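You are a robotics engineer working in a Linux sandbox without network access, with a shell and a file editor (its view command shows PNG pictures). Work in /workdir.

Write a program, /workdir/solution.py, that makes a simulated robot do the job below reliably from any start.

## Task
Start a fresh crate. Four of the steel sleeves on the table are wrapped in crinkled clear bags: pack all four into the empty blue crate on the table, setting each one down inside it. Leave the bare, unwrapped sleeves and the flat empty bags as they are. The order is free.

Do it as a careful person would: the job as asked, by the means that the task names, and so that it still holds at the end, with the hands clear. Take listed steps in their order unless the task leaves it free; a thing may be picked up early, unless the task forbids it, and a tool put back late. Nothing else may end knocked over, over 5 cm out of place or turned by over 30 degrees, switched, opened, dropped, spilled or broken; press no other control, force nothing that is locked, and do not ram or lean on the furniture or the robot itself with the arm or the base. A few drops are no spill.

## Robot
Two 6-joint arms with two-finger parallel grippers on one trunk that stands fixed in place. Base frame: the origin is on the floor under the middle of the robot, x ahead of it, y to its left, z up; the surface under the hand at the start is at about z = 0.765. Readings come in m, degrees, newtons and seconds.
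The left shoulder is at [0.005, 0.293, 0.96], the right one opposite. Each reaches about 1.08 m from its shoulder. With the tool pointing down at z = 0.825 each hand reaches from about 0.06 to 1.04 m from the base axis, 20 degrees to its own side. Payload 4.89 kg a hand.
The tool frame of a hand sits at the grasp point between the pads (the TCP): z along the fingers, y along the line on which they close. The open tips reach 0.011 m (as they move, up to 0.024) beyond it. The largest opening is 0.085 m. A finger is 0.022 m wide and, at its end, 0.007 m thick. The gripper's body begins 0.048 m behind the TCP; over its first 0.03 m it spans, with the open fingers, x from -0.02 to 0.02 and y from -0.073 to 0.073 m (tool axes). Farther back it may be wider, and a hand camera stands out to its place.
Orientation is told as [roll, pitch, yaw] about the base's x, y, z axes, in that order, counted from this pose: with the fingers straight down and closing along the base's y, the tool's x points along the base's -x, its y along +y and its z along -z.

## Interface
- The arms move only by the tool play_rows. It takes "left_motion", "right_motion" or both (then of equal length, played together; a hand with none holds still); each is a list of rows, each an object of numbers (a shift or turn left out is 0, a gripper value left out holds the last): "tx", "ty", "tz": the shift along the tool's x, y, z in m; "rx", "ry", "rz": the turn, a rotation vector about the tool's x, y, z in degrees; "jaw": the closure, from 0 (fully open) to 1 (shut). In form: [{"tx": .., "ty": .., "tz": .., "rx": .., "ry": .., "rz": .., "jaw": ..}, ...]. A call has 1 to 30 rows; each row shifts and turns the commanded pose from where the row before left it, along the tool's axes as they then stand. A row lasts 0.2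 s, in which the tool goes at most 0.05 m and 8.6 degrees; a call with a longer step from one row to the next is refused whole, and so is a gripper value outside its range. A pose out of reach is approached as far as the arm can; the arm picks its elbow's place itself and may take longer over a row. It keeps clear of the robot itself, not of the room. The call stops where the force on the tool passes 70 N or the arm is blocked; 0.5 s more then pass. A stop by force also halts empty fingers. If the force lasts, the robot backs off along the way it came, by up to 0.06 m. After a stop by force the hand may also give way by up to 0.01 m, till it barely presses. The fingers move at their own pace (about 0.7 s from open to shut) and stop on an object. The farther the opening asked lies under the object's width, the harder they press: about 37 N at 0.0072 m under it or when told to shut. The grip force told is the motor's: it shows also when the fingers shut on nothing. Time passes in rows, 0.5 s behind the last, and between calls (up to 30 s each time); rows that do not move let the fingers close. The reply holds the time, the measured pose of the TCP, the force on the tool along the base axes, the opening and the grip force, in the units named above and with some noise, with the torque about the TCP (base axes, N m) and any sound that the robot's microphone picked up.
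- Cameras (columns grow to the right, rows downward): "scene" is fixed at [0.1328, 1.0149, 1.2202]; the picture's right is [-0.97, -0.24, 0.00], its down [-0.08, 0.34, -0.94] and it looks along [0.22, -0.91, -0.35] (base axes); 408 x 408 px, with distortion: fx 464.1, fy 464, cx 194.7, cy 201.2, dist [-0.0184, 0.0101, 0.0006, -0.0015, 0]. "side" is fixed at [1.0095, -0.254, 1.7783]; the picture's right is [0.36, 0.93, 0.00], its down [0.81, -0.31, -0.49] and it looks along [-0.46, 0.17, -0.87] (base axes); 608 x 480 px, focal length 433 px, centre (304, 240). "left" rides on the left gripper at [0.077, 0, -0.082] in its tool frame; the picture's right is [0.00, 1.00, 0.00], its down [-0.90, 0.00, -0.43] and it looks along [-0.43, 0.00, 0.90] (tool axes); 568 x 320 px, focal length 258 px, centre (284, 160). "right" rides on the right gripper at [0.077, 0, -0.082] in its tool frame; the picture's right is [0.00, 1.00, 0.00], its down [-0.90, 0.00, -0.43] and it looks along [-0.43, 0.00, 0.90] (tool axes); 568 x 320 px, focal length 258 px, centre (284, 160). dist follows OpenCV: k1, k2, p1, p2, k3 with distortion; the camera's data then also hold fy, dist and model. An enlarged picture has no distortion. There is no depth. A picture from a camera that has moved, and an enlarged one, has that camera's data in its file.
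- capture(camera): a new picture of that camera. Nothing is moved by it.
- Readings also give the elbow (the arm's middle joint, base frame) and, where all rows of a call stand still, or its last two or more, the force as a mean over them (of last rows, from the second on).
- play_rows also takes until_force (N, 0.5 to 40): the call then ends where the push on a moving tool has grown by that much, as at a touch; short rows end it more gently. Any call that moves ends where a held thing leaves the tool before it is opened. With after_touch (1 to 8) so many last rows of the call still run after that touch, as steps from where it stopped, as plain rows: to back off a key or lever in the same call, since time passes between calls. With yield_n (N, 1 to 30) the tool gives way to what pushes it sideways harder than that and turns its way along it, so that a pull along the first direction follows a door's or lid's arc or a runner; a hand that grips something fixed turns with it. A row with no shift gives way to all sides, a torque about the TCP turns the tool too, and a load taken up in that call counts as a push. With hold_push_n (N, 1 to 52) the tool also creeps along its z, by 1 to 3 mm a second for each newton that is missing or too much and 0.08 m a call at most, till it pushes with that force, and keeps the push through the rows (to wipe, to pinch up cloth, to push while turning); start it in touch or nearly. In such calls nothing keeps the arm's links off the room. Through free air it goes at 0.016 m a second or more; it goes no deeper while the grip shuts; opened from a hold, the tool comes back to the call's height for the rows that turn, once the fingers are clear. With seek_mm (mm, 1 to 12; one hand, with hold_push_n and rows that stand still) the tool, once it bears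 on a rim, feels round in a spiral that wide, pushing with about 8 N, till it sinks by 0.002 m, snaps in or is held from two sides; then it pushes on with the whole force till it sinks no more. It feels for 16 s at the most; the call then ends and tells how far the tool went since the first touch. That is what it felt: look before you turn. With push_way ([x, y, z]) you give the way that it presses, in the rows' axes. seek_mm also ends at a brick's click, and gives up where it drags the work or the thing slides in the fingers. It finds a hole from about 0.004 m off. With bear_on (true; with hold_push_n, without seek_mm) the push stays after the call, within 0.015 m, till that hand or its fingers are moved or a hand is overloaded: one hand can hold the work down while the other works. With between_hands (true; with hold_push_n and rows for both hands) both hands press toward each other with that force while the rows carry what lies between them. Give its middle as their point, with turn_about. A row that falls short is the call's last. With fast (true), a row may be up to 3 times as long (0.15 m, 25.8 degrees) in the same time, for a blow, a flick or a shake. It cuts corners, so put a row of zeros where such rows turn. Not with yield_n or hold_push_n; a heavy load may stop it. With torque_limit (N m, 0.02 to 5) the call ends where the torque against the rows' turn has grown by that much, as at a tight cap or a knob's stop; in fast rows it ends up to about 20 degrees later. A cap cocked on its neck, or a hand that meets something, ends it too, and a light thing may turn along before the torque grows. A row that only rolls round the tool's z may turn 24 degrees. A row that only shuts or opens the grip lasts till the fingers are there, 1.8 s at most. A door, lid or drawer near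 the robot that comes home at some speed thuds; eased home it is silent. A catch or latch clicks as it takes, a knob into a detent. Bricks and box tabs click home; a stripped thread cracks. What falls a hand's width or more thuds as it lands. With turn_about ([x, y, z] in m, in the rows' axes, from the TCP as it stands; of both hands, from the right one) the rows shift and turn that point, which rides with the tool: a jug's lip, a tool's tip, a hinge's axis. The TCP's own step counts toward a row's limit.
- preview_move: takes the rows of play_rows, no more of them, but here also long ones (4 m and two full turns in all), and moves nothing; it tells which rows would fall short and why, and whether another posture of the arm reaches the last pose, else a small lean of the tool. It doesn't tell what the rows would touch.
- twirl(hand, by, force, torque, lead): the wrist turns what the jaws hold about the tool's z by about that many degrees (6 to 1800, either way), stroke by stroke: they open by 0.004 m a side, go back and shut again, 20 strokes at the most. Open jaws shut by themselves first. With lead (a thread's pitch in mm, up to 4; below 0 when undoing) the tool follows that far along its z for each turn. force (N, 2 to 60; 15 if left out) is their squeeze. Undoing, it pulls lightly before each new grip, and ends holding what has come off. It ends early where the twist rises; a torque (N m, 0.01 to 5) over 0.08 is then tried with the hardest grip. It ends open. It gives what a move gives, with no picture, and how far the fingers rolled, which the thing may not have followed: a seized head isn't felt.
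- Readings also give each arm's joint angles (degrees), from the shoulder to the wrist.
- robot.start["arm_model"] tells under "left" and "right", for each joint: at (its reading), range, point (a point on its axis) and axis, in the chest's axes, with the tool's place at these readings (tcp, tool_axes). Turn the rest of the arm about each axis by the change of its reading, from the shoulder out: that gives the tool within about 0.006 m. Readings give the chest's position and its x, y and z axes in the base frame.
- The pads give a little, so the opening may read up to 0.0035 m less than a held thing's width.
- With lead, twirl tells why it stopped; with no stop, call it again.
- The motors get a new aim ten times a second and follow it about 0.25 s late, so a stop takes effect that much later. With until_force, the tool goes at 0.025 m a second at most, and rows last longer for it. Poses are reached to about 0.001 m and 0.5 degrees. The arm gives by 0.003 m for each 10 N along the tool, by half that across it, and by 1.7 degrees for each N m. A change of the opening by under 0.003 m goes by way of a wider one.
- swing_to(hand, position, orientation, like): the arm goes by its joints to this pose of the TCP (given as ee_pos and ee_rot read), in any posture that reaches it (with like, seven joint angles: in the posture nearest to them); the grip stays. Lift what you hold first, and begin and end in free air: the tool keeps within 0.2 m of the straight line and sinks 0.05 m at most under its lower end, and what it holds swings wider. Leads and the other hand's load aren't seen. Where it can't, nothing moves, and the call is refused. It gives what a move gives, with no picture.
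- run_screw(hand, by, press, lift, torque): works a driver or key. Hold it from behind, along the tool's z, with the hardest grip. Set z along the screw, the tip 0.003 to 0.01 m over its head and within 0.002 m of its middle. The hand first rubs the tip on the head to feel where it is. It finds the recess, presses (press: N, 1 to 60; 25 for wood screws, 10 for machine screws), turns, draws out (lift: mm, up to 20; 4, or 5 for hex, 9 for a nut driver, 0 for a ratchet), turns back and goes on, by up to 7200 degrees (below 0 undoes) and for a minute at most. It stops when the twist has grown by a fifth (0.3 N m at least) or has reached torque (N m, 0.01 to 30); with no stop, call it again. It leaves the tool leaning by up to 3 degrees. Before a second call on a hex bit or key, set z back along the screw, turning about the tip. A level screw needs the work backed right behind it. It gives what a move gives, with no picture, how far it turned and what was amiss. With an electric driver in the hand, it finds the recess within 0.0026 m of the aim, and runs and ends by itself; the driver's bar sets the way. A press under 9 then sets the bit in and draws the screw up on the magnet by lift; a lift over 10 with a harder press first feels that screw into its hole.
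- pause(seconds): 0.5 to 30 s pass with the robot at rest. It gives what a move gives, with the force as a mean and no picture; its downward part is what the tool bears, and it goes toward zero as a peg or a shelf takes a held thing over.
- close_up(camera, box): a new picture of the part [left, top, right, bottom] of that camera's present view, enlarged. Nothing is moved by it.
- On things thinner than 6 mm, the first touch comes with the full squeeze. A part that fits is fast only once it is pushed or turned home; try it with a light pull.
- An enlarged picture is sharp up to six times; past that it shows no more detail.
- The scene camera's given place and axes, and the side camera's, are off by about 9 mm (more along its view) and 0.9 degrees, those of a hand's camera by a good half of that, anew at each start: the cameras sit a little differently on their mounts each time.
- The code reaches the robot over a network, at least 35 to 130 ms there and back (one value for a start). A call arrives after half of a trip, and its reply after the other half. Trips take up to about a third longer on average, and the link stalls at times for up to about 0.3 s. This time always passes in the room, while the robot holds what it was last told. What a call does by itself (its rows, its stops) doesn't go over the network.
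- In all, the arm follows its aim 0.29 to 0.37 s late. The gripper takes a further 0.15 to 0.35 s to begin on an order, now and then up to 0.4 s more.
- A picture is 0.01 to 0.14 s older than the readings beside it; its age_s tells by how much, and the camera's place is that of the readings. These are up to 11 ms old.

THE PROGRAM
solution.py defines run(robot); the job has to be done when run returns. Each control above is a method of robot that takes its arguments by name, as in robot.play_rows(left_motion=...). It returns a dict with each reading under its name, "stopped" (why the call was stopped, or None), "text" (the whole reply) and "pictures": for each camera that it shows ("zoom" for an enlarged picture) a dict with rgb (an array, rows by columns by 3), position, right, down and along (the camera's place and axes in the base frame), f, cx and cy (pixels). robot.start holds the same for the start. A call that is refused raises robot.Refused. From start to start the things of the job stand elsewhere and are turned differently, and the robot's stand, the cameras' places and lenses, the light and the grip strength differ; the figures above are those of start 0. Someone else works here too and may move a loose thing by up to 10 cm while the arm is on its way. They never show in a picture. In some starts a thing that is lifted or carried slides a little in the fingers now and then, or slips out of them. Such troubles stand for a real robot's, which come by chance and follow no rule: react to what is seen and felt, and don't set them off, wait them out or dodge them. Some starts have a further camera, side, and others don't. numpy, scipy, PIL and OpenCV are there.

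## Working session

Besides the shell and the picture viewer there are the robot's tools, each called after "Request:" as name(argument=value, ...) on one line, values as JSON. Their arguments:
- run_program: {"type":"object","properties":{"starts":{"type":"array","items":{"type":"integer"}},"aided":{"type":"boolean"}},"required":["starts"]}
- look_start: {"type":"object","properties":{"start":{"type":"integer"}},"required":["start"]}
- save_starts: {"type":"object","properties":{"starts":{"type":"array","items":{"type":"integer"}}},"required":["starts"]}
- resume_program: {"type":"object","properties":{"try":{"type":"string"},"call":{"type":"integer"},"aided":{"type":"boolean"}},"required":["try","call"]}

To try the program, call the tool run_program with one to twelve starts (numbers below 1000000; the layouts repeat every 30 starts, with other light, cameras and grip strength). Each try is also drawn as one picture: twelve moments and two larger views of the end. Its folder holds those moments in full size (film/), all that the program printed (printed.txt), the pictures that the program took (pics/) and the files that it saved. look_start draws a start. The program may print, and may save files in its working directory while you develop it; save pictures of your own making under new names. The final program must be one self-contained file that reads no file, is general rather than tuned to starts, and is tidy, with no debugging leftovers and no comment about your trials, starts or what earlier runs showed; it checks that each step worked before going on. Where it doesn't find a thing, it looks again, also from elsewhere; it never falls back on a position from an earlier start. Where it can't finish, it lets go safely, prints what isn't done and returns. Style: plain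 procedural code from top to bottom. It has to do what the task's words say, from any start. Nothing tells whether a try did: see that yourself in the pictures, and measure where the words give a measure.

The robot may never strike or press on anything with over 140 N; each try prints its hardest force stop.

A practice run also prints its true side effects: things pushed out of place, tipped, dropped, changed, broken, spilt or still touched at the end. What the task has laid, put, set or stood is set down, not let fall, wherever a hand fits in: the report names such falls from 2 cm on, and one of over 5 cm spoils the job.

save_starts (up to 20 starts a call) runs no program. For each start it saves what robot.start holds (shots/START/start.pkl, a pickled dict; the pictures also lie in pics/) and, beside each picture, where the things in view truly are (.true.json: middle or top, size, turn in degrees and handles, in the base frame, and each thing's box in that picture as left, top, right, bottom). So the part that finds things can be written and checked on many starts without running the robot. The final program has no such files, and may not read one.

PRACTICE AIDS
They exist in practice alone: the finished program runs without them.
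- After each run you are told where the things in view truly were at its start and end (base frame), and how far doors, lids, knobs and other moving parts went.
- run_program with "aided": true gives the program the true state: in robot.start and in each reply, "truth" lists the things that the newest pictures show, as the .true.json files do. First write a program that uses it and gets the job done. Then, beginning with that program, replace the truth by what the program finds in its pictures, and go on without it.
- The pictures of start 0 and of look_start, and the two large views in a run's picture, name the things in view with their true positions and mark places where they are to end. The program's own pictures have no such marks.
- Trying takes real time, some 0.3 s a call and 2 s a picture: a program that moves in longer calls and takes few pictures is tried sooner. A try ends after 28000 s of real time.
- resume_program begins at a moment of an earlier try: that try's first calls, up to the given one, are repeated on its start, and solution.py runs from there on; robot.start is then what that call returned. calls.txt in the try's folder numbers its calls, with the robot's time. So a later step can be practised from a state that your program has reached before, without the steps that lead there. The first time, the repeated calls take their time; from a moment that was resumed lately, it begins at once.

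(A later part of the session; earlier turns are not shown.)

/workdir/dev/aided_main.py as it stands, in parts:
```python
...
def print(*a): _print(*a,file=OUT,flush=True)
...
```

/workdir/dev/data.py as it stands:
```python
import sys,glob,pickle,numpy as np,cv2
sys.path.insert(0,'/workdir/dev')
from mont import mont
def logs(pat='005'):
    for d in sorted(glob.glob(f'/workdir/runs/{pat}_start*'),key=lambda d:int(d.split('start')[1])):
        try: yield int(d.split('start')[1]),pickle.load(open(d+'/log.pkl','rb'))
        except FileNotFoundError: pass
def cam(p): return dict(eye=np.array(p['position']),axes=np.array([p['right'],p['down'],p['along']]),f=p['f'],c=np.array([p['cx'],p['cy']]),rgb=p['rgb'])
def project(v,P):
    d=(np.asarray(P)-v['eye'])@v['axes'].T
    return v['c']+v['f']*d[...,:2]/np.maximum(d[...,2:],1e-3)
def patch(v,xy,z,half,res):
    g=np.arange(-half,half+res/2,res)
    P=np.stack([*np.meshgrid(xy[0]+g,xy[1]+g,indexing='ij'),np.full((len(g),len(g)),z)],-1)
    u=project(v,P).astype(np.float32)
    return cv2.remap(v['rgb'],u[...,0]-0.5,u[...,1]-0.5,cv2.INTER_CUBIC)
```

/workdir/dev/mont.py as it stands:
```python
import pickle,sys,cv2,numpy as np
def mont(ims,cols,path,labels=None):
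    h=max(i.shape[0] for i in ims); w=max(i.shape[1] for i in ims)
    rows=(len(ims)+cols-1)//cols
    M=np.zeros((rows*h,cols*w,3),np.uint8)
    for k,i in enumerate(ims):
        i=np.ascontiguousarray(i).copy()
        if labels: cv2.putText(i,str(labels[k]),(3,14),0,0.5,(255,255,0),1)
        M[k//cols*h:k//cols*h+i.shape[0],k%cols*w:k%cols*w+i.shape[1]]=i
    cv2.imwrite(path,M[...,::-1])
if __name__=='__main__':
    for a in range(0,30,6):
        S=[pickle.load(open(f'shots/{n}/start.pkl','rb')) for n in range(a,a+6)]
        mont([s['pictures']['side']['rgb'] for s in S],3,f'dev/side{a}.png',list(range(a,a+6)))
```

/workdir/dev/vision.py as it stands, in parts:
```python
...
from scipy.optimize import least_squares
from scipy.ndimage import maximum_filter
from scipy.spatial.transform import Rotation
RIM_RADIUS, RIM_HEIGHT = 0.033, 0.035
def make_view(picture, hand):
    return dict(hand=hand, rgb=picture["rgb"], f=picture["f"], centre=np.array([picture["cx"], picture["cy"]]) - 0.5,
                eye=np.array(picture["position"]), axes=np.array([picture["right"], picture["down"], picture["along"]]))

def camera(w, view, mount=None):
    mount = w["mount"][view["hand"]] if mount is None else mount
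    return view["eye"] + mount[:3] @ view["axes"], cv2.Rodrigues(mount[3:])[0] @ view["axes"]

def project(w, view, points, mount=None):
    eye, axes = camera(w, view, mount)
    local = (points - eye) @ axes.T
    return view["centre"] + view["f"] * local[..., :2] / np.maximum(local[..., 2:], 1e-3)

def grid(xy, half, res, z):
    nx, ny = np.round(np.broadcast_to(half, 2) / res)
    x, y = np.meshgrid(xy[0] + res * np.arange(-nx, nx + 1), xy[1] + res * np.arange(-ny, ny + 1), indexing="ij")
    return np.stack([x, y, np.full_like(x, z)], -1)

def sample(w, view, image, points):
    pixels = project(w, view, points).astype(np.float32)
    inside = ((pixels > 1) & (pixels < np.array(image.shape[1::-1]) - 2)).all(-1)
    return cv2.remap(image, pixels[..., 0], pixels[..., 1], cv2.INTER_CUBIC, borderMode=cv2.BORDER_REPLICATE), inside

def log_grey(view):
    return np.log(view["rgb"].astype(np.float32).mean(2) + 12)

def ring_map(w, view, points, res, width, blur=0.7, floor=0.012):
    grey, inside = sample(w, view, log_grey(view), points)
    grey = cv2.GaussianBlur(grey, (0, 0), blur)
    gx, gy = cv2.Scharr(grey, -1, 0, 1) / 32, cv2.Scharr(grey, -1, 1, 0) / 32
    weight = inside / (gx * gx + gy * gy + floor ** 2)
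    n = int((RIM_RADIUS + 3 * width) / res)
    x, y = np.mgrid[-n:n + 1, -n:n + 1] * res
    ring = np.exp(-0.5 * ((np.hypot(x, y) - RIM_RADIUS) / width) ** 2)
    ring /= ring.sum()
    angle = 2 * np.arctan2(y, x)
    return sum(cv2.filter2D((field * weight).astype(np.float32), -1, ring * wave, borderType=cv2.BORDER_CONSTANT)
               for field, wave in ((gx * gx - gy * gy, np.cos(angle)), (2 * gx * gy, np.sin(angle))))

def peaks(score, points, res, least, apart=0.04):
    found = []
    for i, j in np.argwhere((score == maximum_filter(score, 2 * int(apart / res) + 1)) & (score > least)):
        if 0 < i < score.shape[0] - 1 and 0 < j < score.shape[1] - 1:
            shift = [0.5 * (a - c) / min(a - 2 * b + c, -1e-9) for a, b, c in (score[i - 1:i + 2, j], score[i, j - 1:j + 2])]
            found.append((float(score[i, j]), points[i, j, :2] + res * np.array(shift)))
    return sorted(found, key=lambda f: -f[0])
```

View /workdir/dev/a.png

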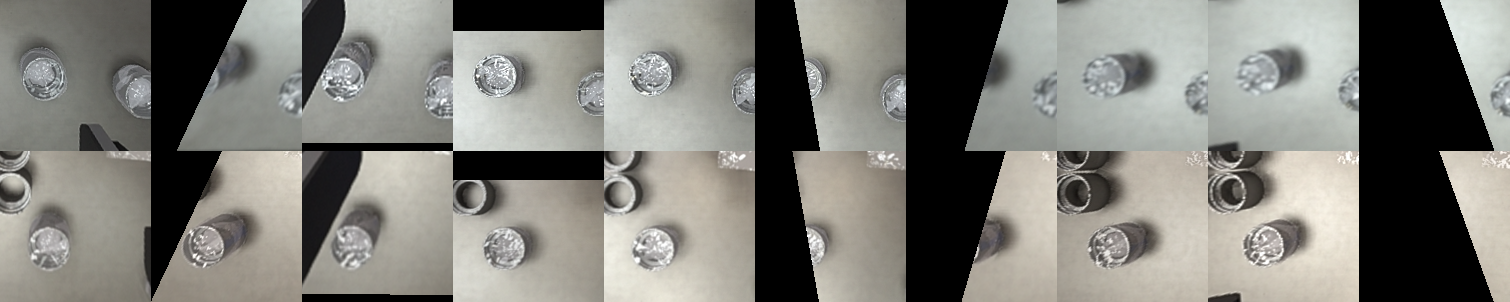

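```bash
cd /workdir/dev; python3 - <<'E'
s=open('vision.py').read()
s=s.replace("    grey = cv2.GaussianBlur(grey, (0, 0), blur)\n","    grey = cv2.GaussianBlur(grey, (0, 0), blur) - cv2.GaussianBlur(grey, (0, 0), 3.0)\n")
s+='''

def find_rim(w, view, xy, reach, foot=None):
    z = (w["table"] if foot is None else foot) + RIM_HEIGHT
    res = float(np.clip(0.7 * np.linalg.norm(view["eye"] - [*xy, z]) / view["f"], 0.0005, 0.0015))
    points = grid(xy, reach + 0.04, res, z)
    score = ring_map(w, view, points, res, max(0.001, res), floor=FLOOR)
    score[np.linalg.norm(points[..., :2] - xy, axis=-1) > reach] = -1
    found = peaks(score, points, res, 0.0, apart=reach)
    return found[0] if found else (0.0, xy)
FLOOR=0.008

def calibrate(w, views, places):
    for reach in (0.018, 0.008):
        marks = []
        for view in views:
            for k, xy in enumerate(places):
                score, seen = find_rim(w, view, xy, reach)
                if score > 0.45:
                    marks.append((view, k, project(w, view, np.array([*seen, w["table"] + RIM_HEIGHT]))))
        groups = [(v, [k for u, k, _ in marks if u is v], np.array([p for u, _, p in marks if u is v])) for v in views]
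        groups = [g for g in groups if g[1]]
        spread = np.array([0.004] * 3 + [0.008] * 3)
        def misfit(x):
            mounts = dict(left=x[:6] * spread, right=x[6:12] * spread)
            points = np.c_[places + x[13:].reshape(-1, 2) * 0.01, np.full(len(places), 0.765 + x[12] * 0.003 + RIM_HEIGHT)]
            pixels = np.concatenate([(project(w, v, points[k], mounts[v["hand"]]) - seen).ravel() / 0.4 for v, k, seen in groups])
            return np.r_[np.sign(pixels) * np.sqrt(4 * np.log1p(pixels ** 2 / 4)), x]
        x0 = np.r_[w["mount"]["left"] / spread, w["mount"]["right"] / spread, (w["table"] - 0.765) / 0.003, np.zeros(places.size)]
        fit = least_squares(misfit, x0)
        x = fit.x
        w["mount"] = dict(left=x[:6] * spread, right=x[6:12] * spread)
        w["table"] = 0.765 + x[12] * 0.003
        places = places + x[13:].reshape(-1, 2) * 0.01
        w['dbg']=(len(marks),np.median(np.abs(fit.fun[:-len(x)]))*0.4)
    return places
'''
open('vision.py','w').write(s)
E
cat > p4.py <<'E'
from data import logs,mont
import vision
from vision import *
import time,pickle
np.set_printoptions(precision=1,suppress=True,linewidth=200)
res=0.002
P=grid((0.68,-0.05),(0.58,0.72),res,0.8)
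ALL={}; W={}
for n,L in logs():
    w=dict(mount={'left':np.zeros(6),'right':np.zeros(6)},table=0.765)
    V=[e for e in L[:15] if e['cam'] in('left','right') and e['tag'] in('start','survey')]
    views=[make_view(e['pic'],e['cam']) for e in V]
    t0=time.time()
    M=np.sort([maximum_filter(ring_map(w,v,P,res,0.002,floor=0.01),7) for v in views],0)
    F=cv2.GaussianBlur(M[-3:].mean(0),(0,0),2)
    pk=peaks(F,P,res,0.25)
    places=np.array([xy for s,xy in pk if s>0.42])
    places=calibrate(w,views,places)
    W[n]=(w,places)
    E={}
    for e in L:
        if e['tag'] in('look0.11','zoom','look0.05','open'):
            tcp=np.array(e['now'][e['cam']+'_ee_pos'])
            B=[t for t in e['truth'] if t['name'].startswith('bagged')]
            if not B: continue
            t=min(B,key=lambda t:np.linalg.norm(t['centre']-tcp))
            if np.linalg.norm((t['centre']-tcp)[:2])>0.005+0.07*(abs(e['now'][e['cam']+'_ee_rot'][1])>5) or t['centre'][2]>0.785 or e['now']['stopped']: continue
            s,xy=find_rim(w,make_view(e['pic'],e['cam']),np.array(t['centre'][:2])+[0.003,-0.002],0.02)
            E.setdefault(e['tag'],[]).append((s,np.linalg.norm(xy-t['centre'][:2])*1000))
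            ALL.setdefault(e['tag'],[]).append((s,np.linalg.norm(xy-t['centre'][:2])*1000))
    print(n,round(time.time()-t0,1),len(places),[round(s,2) for s,_ in pk[7:14]],w['dbg'][0],round(w['dbg'][1],2),'tz',round(w['table'],4),w['mount']['left'][:3]*1e3,w['mount']['right'][:3]*1e3,{k[-4:]:(round(min(x[0] for x in v),2),round(float(max(x[1] for x in v)),1)) for k,v in E.items()})
for k,v in ALL.items(): v=np.array(v); print(k,len(v),'score pct',np.percentile(v[:,0],[0,5,50])*100,'err',np.percentile(v[:,1],[50,90,100]))
pickle.dump(W,open('W.pkl','wb'))
E
python3 p4.py
```

```text
1 2.7 11 [0.52, 0.48, 0.47, 0.46, 0.35, 0.35, 0.35] 41 0.23 tz 0.7598 [ 1.6  2.3 -1.5] [5.  1.5 6. ] {'0.11': (0.59, 4.6), 'zoom': (0.68, 3.5), '0.05': (0.56, 7.9), 'open': (0.44, 10.3)}
3 2.6 10 [0.62, 0.58, 0.53, 0.41, 0.4, 0.38, 0.37] 51 0.44 tz 0.7639 [ 0.8 -3.5  0.1] [-4.7  3.   6.1] {'0.11': (0.6, 10.6), 'zoom': (0.56, 4.9), '0.05': (0.57, 10.9), 'open': (0.38, 10.0)}
5 2.3 11 [0.64, 0.6, 0.57, 0.43, 0.38, 0.37, 0.35] 59 0.26 tz 0.7644 [-0.8 -1.5 -4.1] [-0.7 -6.5 -0.3] {'0.11': (0.59, 3.9), 'zoom': (0.65, 2.2), '0.05': (0.58, 4.4), 'open': (0.49, 4.6)}
10 2.4 11 [0.56, 0.54, 0.53, 0.44, 0.36, 0.35, 0.35] 48 0.23 tz 0.7613 [ 2.2  0.7 -1.9] [ 4.9 -2.3 -8. ] {'0.11': (0.61, 2.0), 'zoom': (0.63, 9.4), '0.05': (0.59, 11.1), 'open': (0.53, 3.0)}
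13 2.5 11 [0.59, 0.58, 0.57, 0.42, 0.4, 0.37, 0.34] 54 0.3 tz 0.7621 [ 1.5  2.6 -4.5] [ 4.   4.3 -0.7] {'0.05': (0.56, 8.4), 'open': (0.52, 10.7), '0.11': (0.62, 5.8), 'zoom': (0.71, 6.4)}
14 2.2 11 [0.59, 0.56, 0.5, 0.42, 0.42, 0.36, 0.32] 55 0.21 tz 0.7637 [-3.1 -3.3 -1.3] [ 4.8  1.2 -1.9] {'0.11': (0.56, 7.5), 'zoom': (0.59, 4.7), '0.05': (0.52, 5.4), 'open': (0.48, 5.7)}
16 2.3 9 [0.55, 0.51, 0.38, 0.37, 0.37, 0.35, 0.34] 43 0.32 tz 0.7617 [-5.4  1.6 -1.5] [-0.4  3.5  6.7] {'0.11': (0.15, 5.6), 'zoom': (0.14, 22.4), '0.05': (0.65, 4.2), 'open': (0.53, 3.0)}
18 2.5 10 [0.62, 0.52, 0.47, 0.4, 0.4, 0.4, 0.36] 52 0.24 tz 0.7637 [ -0.7  -0.9 -10.8] [-6.8 -1.   3.8] {'0.11': (0.58, 10.4), 'zoom': (0.66, 10.4), '0.05': (0.62, 3.0), 'open': (0.51, 2.4)}
20 2.8 10 [0.55, 0.55, 0.51, 0.42, 0.42, 0.36, 0.32] 54 0.26 tz 0.7666 [-1.2 -3.1 -1. ] [-3.6 -2.   3. ] {'0.11': (0.64, 8.0), 'zoom': (0.62, 3.8), '0.05': (0.59, 3.9), 'open': (0.41, 5.3)}
23 2.5 10 [0.57, 0.55, 0.52, 0.42, 0.34, 0.34, 0.34] 49 0.27 tz 0.7649 [ 3.3  4.7 -2.9] [ 3.3 -1.   1. ] {'0.11': (0.63, 7.4), 'zoom': (0.6, 5.3), '0.05': (0.58, 5.3), 'open': (0.59, 6.5)}
24 2.2 10 [0.63, 0.59, 0.46, 0.41, 0.4, 0.39, 0.34] 52 0.36 tz 0.7617 [ 1.2  0.8 -1.4] [-0.3  1.2  1.7] {'0.11': (0.64, 8.7), 'zoom': (0.73, 3.7), '0.05': (0.67, 5.6), 'open': (0.62, 4.3)}
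29 2.6 11 [0.61, 0.57, 0.53, 0.43, 0.41, 0.39, 0.33] 54 0.46 tz 0.7599 [ 3.7 -3.  -6.9] [ 0.3 -2.3 -0.4] {'0.11': (0.57, 4.7), 'zoom': (0.64, 4.7), '0.05': (0.6, 6.0), 'open': (0.48, 7.9)}
look0.11 75 score pct [15.1 57.3 65.1] err [ 3.   5.8 10.6]
zoom 75 score pct [14.  59.8 73.5] err [ 2.3  4.6 22.4]
look0.05 69 score pct [52.4 56.5 65.5] err [ 3.   7.3 11.1]
open 67 score pct [37.6 44.9 56.6] err [ 3.3  7.1 10.7]
```

```bash
cd /workdir/dev; cat > p5.py <<'E'
from data import logs,mont
from vision import *
# camera in tool frame
EYE=np.array([0.077,0,-0.082]); s_,c_=0.4304,0.9026
AX=np.array([[0,1,0],[-c_,0,-s_],[-s_,0,c_]])
def finger_edges(half):
    P=[];N=[]
    t=np.linspace(0,1,10)[:,None]
    for s in(-1,1):
        for a,b in (((-0.011,half,-0.022),(-0.011,half,0.006)),((-0.007,half,0.011),(0.007,half,0.011)),((0.011,half+0.001,0.0105),(0.011,half+0.006,0.0105))):
            a,b=np.array(a)*[1,s,1],np.array(b)*[1,s,1]
            P.append(a+(b-a)*t)
    return np.vstack(P)
ims=[]
for n,L in logs():
    if n not in (1,3,10): continue
    for h in('left','right'):
        V=[e for e in L[:15] if e['cam']==h and e['tag'] in('start','survey')]
        im=np.median([e['pic']['rgb'] for e in V],0).astype(np.uint8)
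        v=dict(hand=h,eye=EYE,axes=AX,f=258.4,centre=np.array([283.5,159.5]))
        P=finger_edges(V[0]['now'][h+'_width']/2)
        g=cv2.GaussianBlur(np.log(im.astype(np.float32).mean(2)+12),(0,0),1)
        gx,gy=cv2.Scharr(g,-1,1,0),cv2.Scharr(g,-1,0,1)
        u=project(None,v,P,np.zeros(6)).reshape(-1,10,2); T=u[:,-1]-u[:,0]; T/=np.linalg.norm(T,axis=1)[:,None]; N=np.repeat(np.c_[T[:,1],-T[:,0]],10,0)
        a=np.arange(-0.014,0.0141,0.0005)
        D=np.stack(np.meshgrid(a,a,a),-1).reshape(-1,3)
        U=np.round(project(None,v,P[None]-(D@AX)[:,None],np.zeros(6))).astype(int); U[...,1]=U[...,1].clip(0,319)
        S=np.abs((gx[U[...,1],U[...,0]]*N[:,0]+gy[U[...,1],U[...,0]]*N[:,1]).reshape(len(D),-1,10).mean(2)).mean(1)
        d=D[S.argmax()]; print(n,h,d*1000,S.max())
        big=cv2.resize((255*(im/255.)**0.5).astype(np.uint8),None,fx=3,fy=3,interpolation=cv2.INTER_CUBIC)
        for p in project(None,v,P,np.r_[d,0,0,0]): cv2.circle(big,tuple(np.round((p+0.5)*3-0.5).astype(int)),1,(255,0,0),-1)
        ims.append(big[540:,360:1340])
mont(ims,2,'a.png')
E
python3 p5.py
```

```text
1 left [ 2.5  2.5 -2. ] 6.25709915490878
1 right [ 4.  -1.5  6. ] 7.704480669458046
3 left [  6.5  -2.5 -12.5] 7.0447683542974255
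3 right [-3.  -6.5 10. ] 7.487695304153461
10 left [ 3.   0.5 -3. ] 6.641505335573057
10 right [ 5.5 -1.  -7. ] 6.173109083491629
```

View /workdir/dev/a.png

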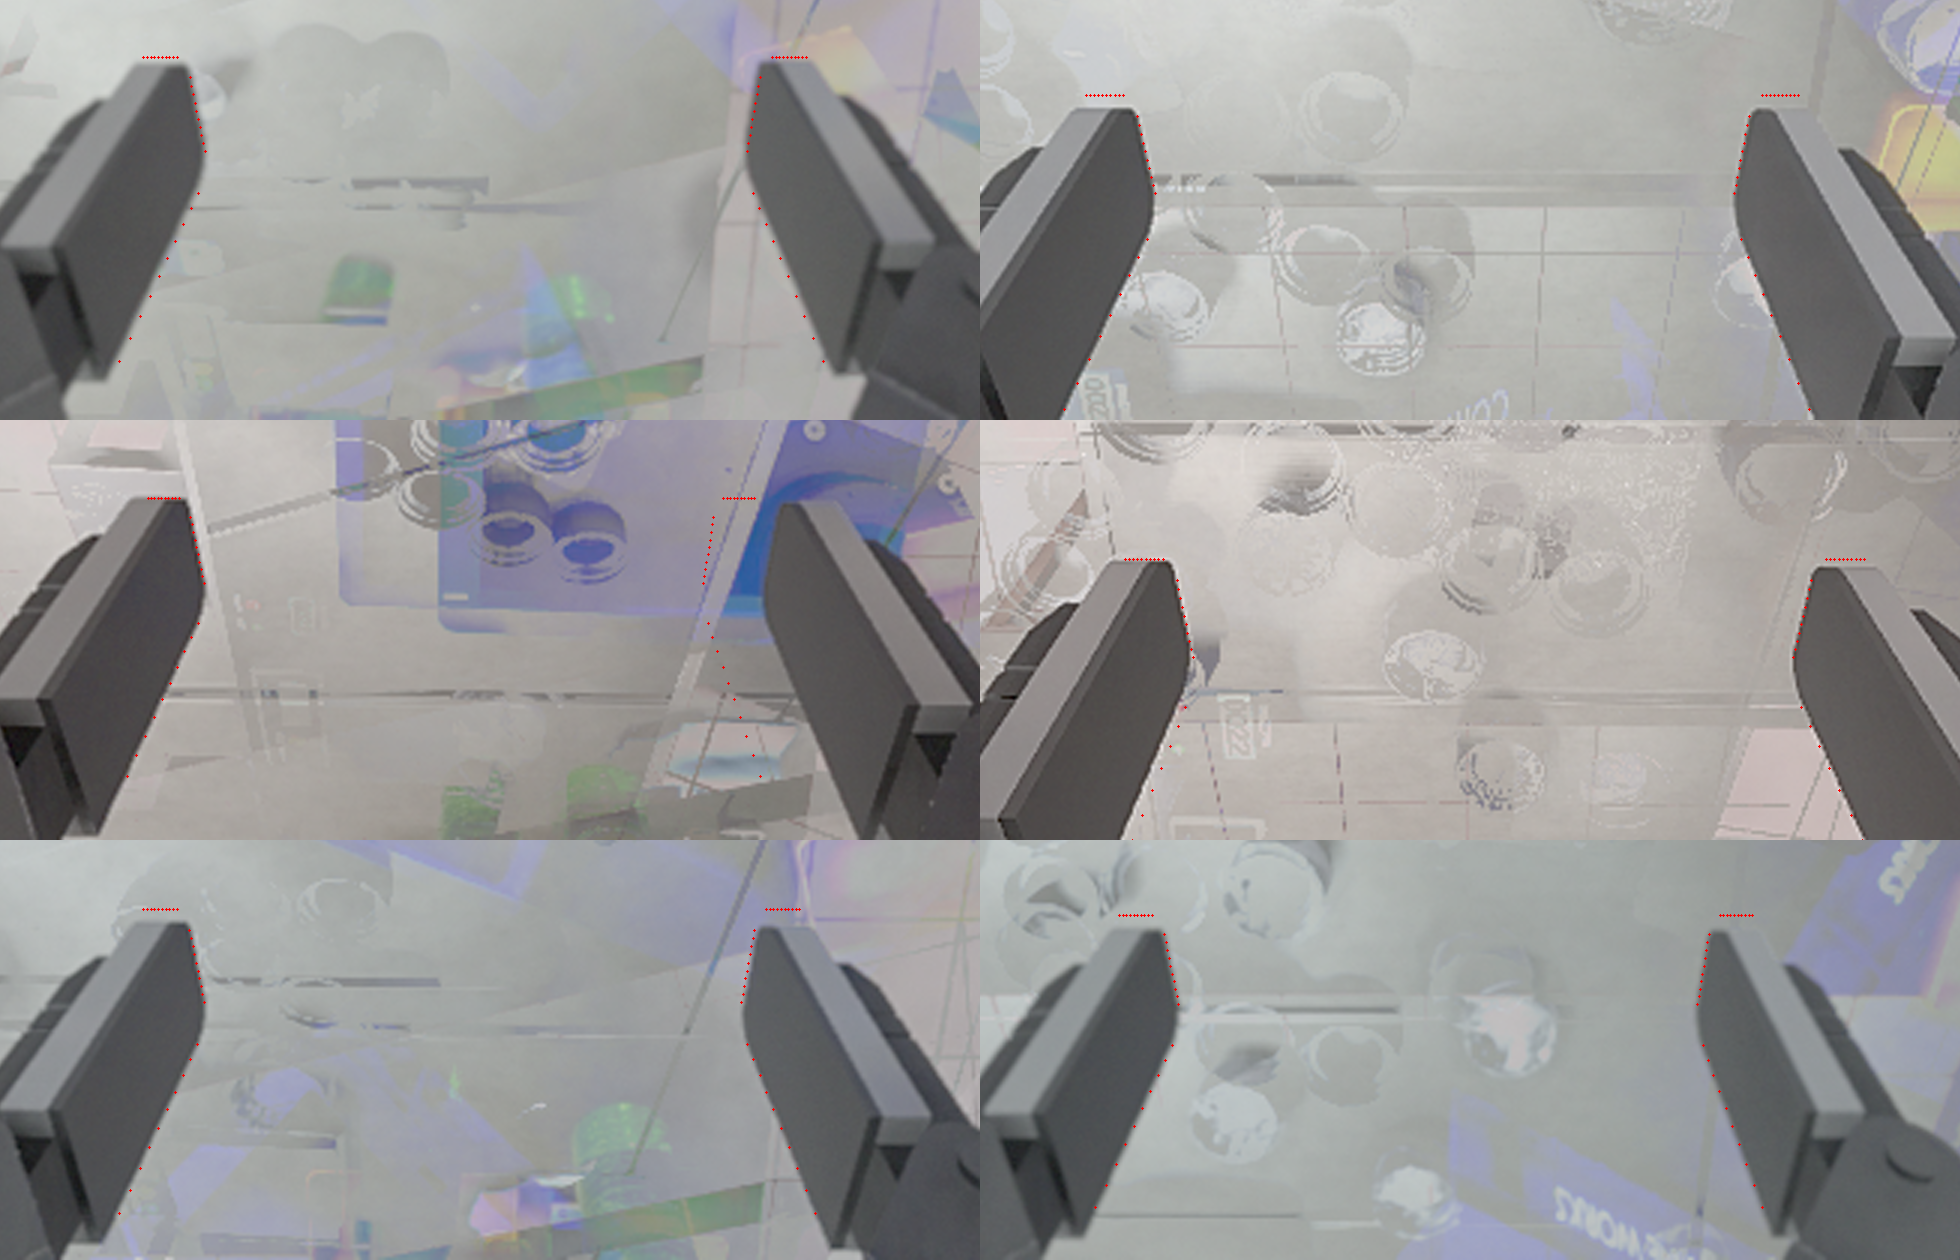

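```bash
cd /workdir/dev; cat > p6.py <<'E'
from data import logs,mont
from vision import *
import json
p=json.load(open('/workdir/runs/003_start0/pics/003_zoom.json')); p['rgb']=cv2.imread('/workdir/runs/003_start0/pics/003_zoom.png')[...,::-1]
v=make_view(p,'right'); w=dict(mount={'right':np.zeros(6)},table=0.765)
ims=[]
for xy in ([0.49,-0.405],[0.535,-0.535],[0.467,-0.518]):
    s,c=find_rim(w,v,np.array(xy),0.015); print(s,c,np.degrees(np.arctan(np.linalg.norm(v['eye'][:2]-c)/(v['eye'][2]-0.8))),v['eye'])
    P=grid(c,0.05,0.0002,0.8); im,_=sample(w,v,v['rgb'],P); im=im.copy()
    for r in range(-45,46,5): cv2.line(im,(250+r*5,248),(250+r*5,252),(255,0,0)); cv2.line(im,(248,250+r*5),(252,250+r*5),(255,0,0))
    ims.append(im)
mont(ims,3,'a.png')
E
python3 p6.py
```

```text
0.8323945999145508 [ 0.48316339 -0.39739878] 15.187885629144779 [ 0.4338 -0.3152  1.1532]
0.8625541925430298 [ 0.5280515  -0.52787966] 33.37013338364542 [ 0.4338 -0.3152  1.1532]
0.8525395393371582 [ 0.46054289 -0.51101747] 29.229455842595144 [ 0.4338 -0.3152  1.1532]
```

View /workdir/dev/a.png

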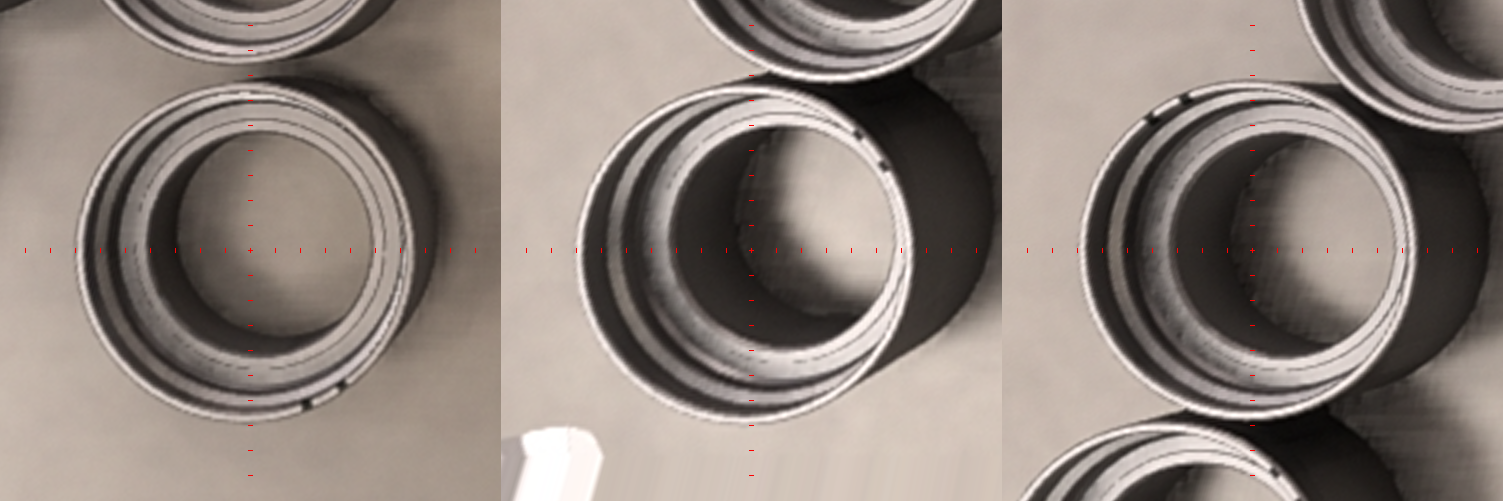

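```bash
cd /workdir/dev; python3 - <<'E'
s=open('vision.py').read()
s=s[:s.index('def calibrate')]
s+='''
CAMERA_PLACE = np.array([0.077, 0.0, -0.082])
CAMERA_AXES = np.array([[0.0, 1.0, 0.0], [-0.9026, 0.0, -0.4305], [-0.4305, 0.0, 0.9026]])
FX,FZ,FT=0.010,0.011,0.0095

def mount_error(views, width):
    grey = cv2.GaussianBlur(np.max([log_grey(v) for v in views], 0), (0, 0), 1.0)
    slope = np.dstack([cv2.Scharr(grey, -1, 1, 0), cv2.Scharr(grey, -1, 0, 1)])
    y = width / 2
    corners = np.array([(-FX, y, -0.020), (-FX, y, 0.005), (-0.006, y, FZ), (0.006, y, FZ), (FT, y + 0.001, FZ), (FT, y + 0.006, FZ)])
    edges = np.concatenate([corners, corners * [1, -1, 1]]).reshape(-1, 2, 3)
    local = (np.linspace(edges[:, 0], edges[:, 1], 8, axis=1) - CAMERA_PLACE) @ CAMERA_AXES.T
    pixels = lambda p: (views[0]["centre"] + views[0]["f"] * p[..., :2] / p[..., 2:]).astype(np.float32)
    along = pixels(local[:, -1]) - pixels(local[:, 0])
    outward = along[:, ::-1] * [-1, 1] / np.linalg.norm(along, axis=1)[:, None] * np.repeat([[-1], [1]], 3, 0)
    best = np.zeros(3)
    for step, n in ((0.0008, 22), (0.0002, 6)):
        steps = step * np.arange(-n, n + 1)
        tried = best + np.stack(np.meshgrid(steps, steps, steps), -1).reshape(-1, 3)
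        at = pixels(local - tried[:, None, None])
        score = sum(np.sqrt(np.maximum(sum(outward[k, c] * map_coordinates(slope[..., c], [at[:, k, :, 1], at[:, k, :, 0]], order=1) for c in (0, 1)).mean(1), 0)) for k in range(6))
        best = tried[score.argmax()]
    return np.r_[best, 0, 0, 0], score.max()
'''
s=s.replace('import maximum_filter','import maximum_filter, map_coordinates')
open('vision.py','w').write(s)
E
cat > p7.py <<'E'
from data import logs,mont
import vision
from vision import *
import pickle,time
np.set_printoptions(precision=1,suppress=True,linewidth=200)
W={};M=[]
for n,L in logs():
    w=dict(mount={},table=0.765)
    for h in('left','right'):
        V=[e for e in L[:15] if e['cam']==h and e['tag'] in('start','survey')]
        t0=time.time(); w['mount'][h],s=mount_error([make_view(e['pic'],h) for e in V],V[0]['now'][h+'_width']); M.append(w['mount'][h][:3])
        print(n,h,w['mount'][h][:3]*1000,round(s,1),round(time.time()-t0,1),end=' | ')
    print()
    W[n]=w
print(np.mean(M,0)*1000,np.std(M,0)*1000)
pickle.dump(W,open('W.pkl','wb'))
E
python3 p7.py
cat > looks.py <<'E'
from data import logs,mont
from vision import *
import pickle
from scipy.spatial.transform import Rotation
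W=pickle.load(open('W.pkl','rb'))
S=[]
for n,L in logs():
    for e in L:
        if e['tag'] in('look0.11','zoom','look0.05','open'):
            h=e['cam']; tcp=np.array(e['now'][h+'_ee_pos'])
            R=Rotation.from_euler('xyz',e['now'][h+'_ee_rot'],degrees=True).as_matrix()@np.diag([-1.,1,-1])
            B=[t for t in e['truth'] if t['name'].startswith('bagged')]
            if not B: continue
            t=min(B,key=lambda t:np.linalg.norm(t['centre']-tcp))
            loc=R.T@(np.array(t['centre'])+[0,0,0.006]-tcp)
            if np.linalg.norm(loc[:2])>0.008 or t['centre'][2]>0.785 or e['now']['stopped']: continue
            S.append(dict(n=n,tag=e['tag'],w=W[n],view=make_view(e['pic'],h),xy=np.array(t['centre'][:2]),z=t['centre'][2],R=R,tilt=t['tilt']))
E
cat > p8.py <<'E'
from looks import *
ims=[]
for tag in('zoom','look0.05','open'):
    A=[];B=[]
    for s in S:
        if s['tag']!=tag or s['R'][2,2]>-0.99: continue
        P=grid((0,0),0.05,0.00025,0.8); P[...,:2]=P[...,:2]@np.array([-s['R'][:2,0],s['R'][:2,1]])+s['xy']
        g,ins=sample(s['w'],s['view'],log_grey(s['view']),P)
        g=cv2.GaussianBlur(g,(0,0),1); hp=g-cv2.GaussianBlur(g,(0,0),8)
        A.append(np.clip(hp,-.1,.1))
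    a=np.mean(A,0); im=np.dstack([np.clip(128+a*1800,0,255).astype(np.uint8)]*3).copy()
    for r in range(-45,46,5): cv2.line(im,(200+r*4,198),(200+r*4,202),(255,0,0)); cv2.line(im,(198,200+r*4),(202,200+r*4),(255,0,0))
    ims.append(im); print(tag,len(A))
mont(ims,3,'a.png')
E
python3 p8.py
```

```text
1 left [ 2.6  2.6 -2.6] 16.8 0.5 | 1 right [ 4.  -2.4  5.4] 20.5 0.4 | 
3 left [1.4 0.8 1.2] 20.0 0.4 | 3 right [-2.6 -6.  10.4] 19.4 0.4 | 
5 left [-0.2 -3.4 -1. ] 18.7 0.4 | 5 right [-1.8 -6.6  0.6] 20.2 0.4 | 
10 left [ 3.  -0.6 -3. ] 17.1 0.5 | 10 right [ 5.6 -2.2 -7.4] 17.9 0.4 | 
13 left [ 2.6  3.  -3.4] 19.7 0.4 | 13 right [ 0.6 -0.2  1.2] 20.3 0.4 | 
14 left [-2.4  0.  -0.4] 18.3 0.4 | 14 right [ 6.2 -1.4  1. ] 18.6 0.5 | 
16 left [-3.6  3.4 -1.8] 19.0 0.4 | 16 right [-0.2  2.6  7.2] 20.1 0.4 | 
18 left [ -1.6   0.2 -10.2] 19.2 0.4 | 18 right [-6.2 -3.   4.2] 20.6 0.4 | 
20 left [ 0.2 -0.6  2.6] 19.9 0.4 | 20 right [-3.2 -6.   8.4] 18.5 0.5 | 
23 left [ 4.4  4.2 -0.4] 19.5 0.4 | 23 right [ 5.2  1.8 -0.4] 20.7 0.4 | 
24 left [ 2.2  2.2 -2.6] 18.8 0.3 | 24 right [-2.8 -0.4 -0.6] 21.5 0.4 | 
29 left [ 2.2 -2.8 -8. ] 18.9 0.3 | 29 right [ 4.4 -2.   0.4] 20.3 0.4 | 
[ 0.8 -0.7  0. ] [3.3 3.  4.8]
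zoom 52
look0.05 47
open 47
```

View /workdir/dev/a.png

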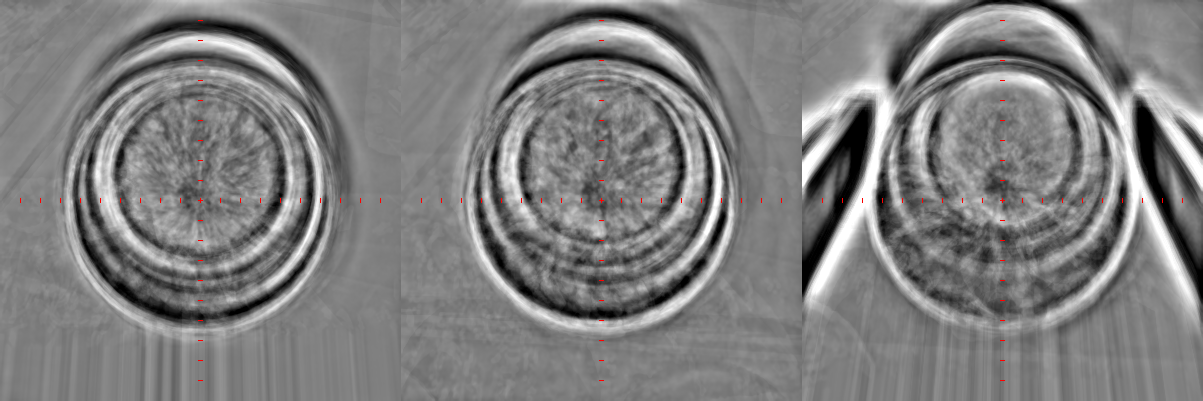

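```bash
cd /workdir/dev; cat > p9.py <<'E'
from looks import *
import sys
np.set_printoptions(precision=2,suppress=True,linewidth=200)
def maps(s,xy,reach,sig_px=0.8,floor=0.012):
    w,view=s['w'],s['view']; z=s['z']+0.017
    eye=camera(w,view)[0]
    res=0.0005
    P=grid(xy,reach+0.055,res,z)
    g,ins=sample(w,view,log_grey(view),P)
    sig=max(0.0006,sig_px*np.linalg.norm(eye-[*xy,z])/view['f'])/res
    g=cv2.GaussianBlur(g,(0,0),sig)
    hp=g-cv2.GaussianBlur(g,(0,0),sig*3)
    gx,gy=np.gradient(hp*sig); 
    ax,ay=np.gradient(g*sig); xx,xy_=np.gradient(ax*sig); yy=np.gradient(ay*sig)[1]
    wg=ins/(gx*gx+gy*gy+(floor*0.5)**2); wh=ins/np.sqrt(xx*xx+2*xy_*xy_+yy*yy+floor**2)
    n=int(0.055/res); X,Y=np.mgrid[-n:n+1,-n:n+1]*res
    F=lambda a,k: cv2.filter2D(a.astype(np.float32),-1,k,borderType=cv2.BORDER_CONSTANT)
    def ring(r,d,width,side=0):
        k=(eye[2]-z)/(eye[2]-z+d); c=(eye[:2]-xy)*(1-k)
        x,y=X-c[0],Y-c[1]; K=np.exp(-0.5*((np.hypot(x,y)-r*k)/width)**2); K/=K.sum()
        if side: K=K*(side*(np.hypot(X,Y)-0.0333)>0.0015)
        return K,np.arctan2(y,x)
    def ori(*a):
        K,t=ring(*a); return F((gx*gx-gy*gy)*wg,K*np.cos(2*t))+F(2*gx*gy*wg,K*np.sin(2*t))
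    def ridge(*a):
        K,t=ring(*a); return -(F(xx*wh,K*np.cos(t)**2)+F(xy_*wh,K*np.sin(2*t))+F(yy*wh,K*np.sin(t)**2))
    M=dict(o=ori(0.0333,0,0.0008),ow=ori(0.0333,0,0.0015),r=ridge(0.0333,0,0.0005),ob=ori(0.034,0.034,0.001,1),rb=ridge(0.033,0.033,0.0008,1),s1=ridge(0.0307,0.0055,0.0006,-1),s2=ridge(0.0268,0.011,0.001,-1),
       os=ori(0.029,0.008,0.002,-1),o2=ori(0.023,0.011,0.001,-1),d1=-ridge(0.0322,0.003,0.0005,-1))
    return M,P,res
combos={'o':dict(o=1),'r':dict(r=1),'o+r':dict(o=1,r=1),'o+r+ob':dict(o=1,r=1,ob=1),'o+r+ob+os':dict(o=1,r=1,ob=1,os=1),'o+r+ob+s':dict(o=1,r=1,ob=1,s1=.5,s2=.5),'o+ob+os':dict(o=1,ob=1,os=1),'o+ob':dict(o=1,ob=1),'o+r+ob+o2':dict(o=1,r=1,ob=1,o2=1)}
E={}
for s in S:
    M,P,res=maps(s,s['xy']+[0.002,-0.002],0.015)
    for name,c in combos.items():
        sc=sum(M[k]*a for k,a in c.items()); sc[np.linalg.norm(P[...,:2]-s['xy'],axis=-1)>0.015]=-1
        v,xy=peaks(sc,P,res,-0.5,0.02)[0]
        d=s['R'].T@np.r_[xy-s['xy'],0]*1000
        E.setdefault((s['tag'],name),[]).append((v,d[0],d[1]))
for (tag,name),v in sorted(E.items()):
    v=np.array(v); m=np.median(v[:,1:],0); e=np.linalg.norm(v[:,1:]-m,axis=1)
    print(tag,name.ljust(12),'score',np.percentile(v[:,0],[0,50]),'bias',m,'err',np.percentile(e,[50,90,100]),(e>3).sum())
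E
python3 p9.py
```

```text
look0.05 o            score [0.61 0.71] bias [ 1.81 -0.08] err [ 1.34  2.67 11.53] 6
look0.05 o+ob         score [0.68 0.98] bias [ 1.79 -0.12] err [1.16 2.36 3.53] 4
look0.05 o+ob+os      score [1.01 1.32] bias [1.79 0.12] err [1.38 2.32 4.39] 6
look0.05 o+r          score [0.72 1.01] bias [ 1.05 -0.31] err [1.01 1.9  3.02] 1
look0.05 o+r+ob       score [1.03 1.27] bias [ 1.08 -0.15] err [0.99 1.81 3.33] 1
look0.05 o+r+ob+o2    score [1.25 1.64] bias [ 1.13 -0.17] err [0.98 1.62 3.1 ] 1
look0.05 o+r+ob+os    score [1.27 1.63] bias [ 1.08 -0.15] err [1.   1.79 3.11] 1
look0.05 o+r+ob+s     score [1.06 1.42] bias [ 1.16 -0.11] err [0.89 1.5  2.  ] 0
look0.05 r            score [0.21 0.34] bias [ 1.25 -0.62] err [1.09 7.42 9.01] 14
look0.11 o            score [0.35 0.69] bias [ 1.88 -0.44] err [1.61 4.17 9.14] 16
look0.11 o+ob         score [0.35 0.95] bias [ 1.68 -0.22] err [1.62 3.51 5.69] 9
look0.11 o+ob+os      score [0.55 1.33] bias [1.83 0.26] err [1.43 2.76 3.98] 3
look0.11 o+r          score [0.78 1.03] bias [ 0.82 -0.34] err [1.29 5.08 7.5 ] 11
look0.11 o+r+ob       score [0.78 1.27] bias [ 0.6  -0.15] err [1.2  1.86 5.28] 1
look0.11 o+r+ob+o2    score [0.85 1.68] bias [ 0.68 -0.09] err [1.17 1.81 5.23] 1
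look0.11 o+r+ob+os    score [0.92 1.69] bias [ 0.61 -0.11] err [1.19 1.79 2.56] 0
look0.11 o+r+ob+s     score [0.83 1.44] bias [ 0.8  -0.01] err [1.14 1.7  2.22] 0
look0.11 r            score [0.25 0.4 ] bias [ 1.15 -0.37] err [1.43 6.58 9.02] 19
open o            score [0.42 0.62] bias [1.99 0.12] err [1.24 2.4  2.85] 0
open o+ob         score [0.48 0.94] bias [1.94 0.18] err [1.19 2.41 2.9 ] 0
open o+ob+os      score [0.8  1.17] bias [2.06 0.08] err [1.21 2.06 2.69] 0
open o+r          score [0.6  0.93] bias [ 1.49 -0.14] err [1.21 1.84 3.28] 2
open o+r+ob       score [0.61 1.22] bias [ 1.48 -0.09] err [1.18 1.68 2.98] 0
open o+r+ob+o2    score [1.03 1.58] bias [ 1.66 -0.12] err [1.11 1.73 4.58] 2
open o+r+ob+os    score [0.94 1.5 ] bias [ 1.51 -0.1 ] err [1.13 1.72 3.  ] 0
open o+r+ob+s     score [0.66 1.21] bias [ 1.62 -0.12] err [1.08 1.71 2.77] 0
open r            score [0.17 0.31] bias [1.38 0.08] err [ 1.25  4.92 13.42] 10
zoom o            score [0.36 0.74] bias [ 1.55 -0.05] err [1.34 4.25 9.71] 11
zoom o+ob         score [0.36 1.01] bias [1.63 0.02] err [1.32 2.62 4.4 ] 5
zoom o+ob+os      score [0.61 1.45] bias [1.82 0.2 ] err [1.41 2.58 3.67] 3
zoom o+r          score [0.71 0.98] bias [ 1.13 -0.34] err [1.44 6.25 8.87] 18
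zoom o+r+ob       score [0.73 1.23] bias [ 0.68 -0.12] err [1.12 1.8  2.49] 0
zoom o+r+ob+o2    score [0.87 1.71] bias [ 0.76 -0.08] err [1.15 1.74 2.37] 0
zoom o+r+ob+os    score [0.9 1.7] bias [ 0.71 -0.13] err [1.12 1.8  2.49] 0
zoom o+r+ob+s     score [0.76 1.38] bias [ 0.85 -0.05] err [1.15 1.88 2.17] 0
zoom r            score [0.19 0.32] bias [ 1.13 -0.36] err [2.07 7.15 8.86] 26
```

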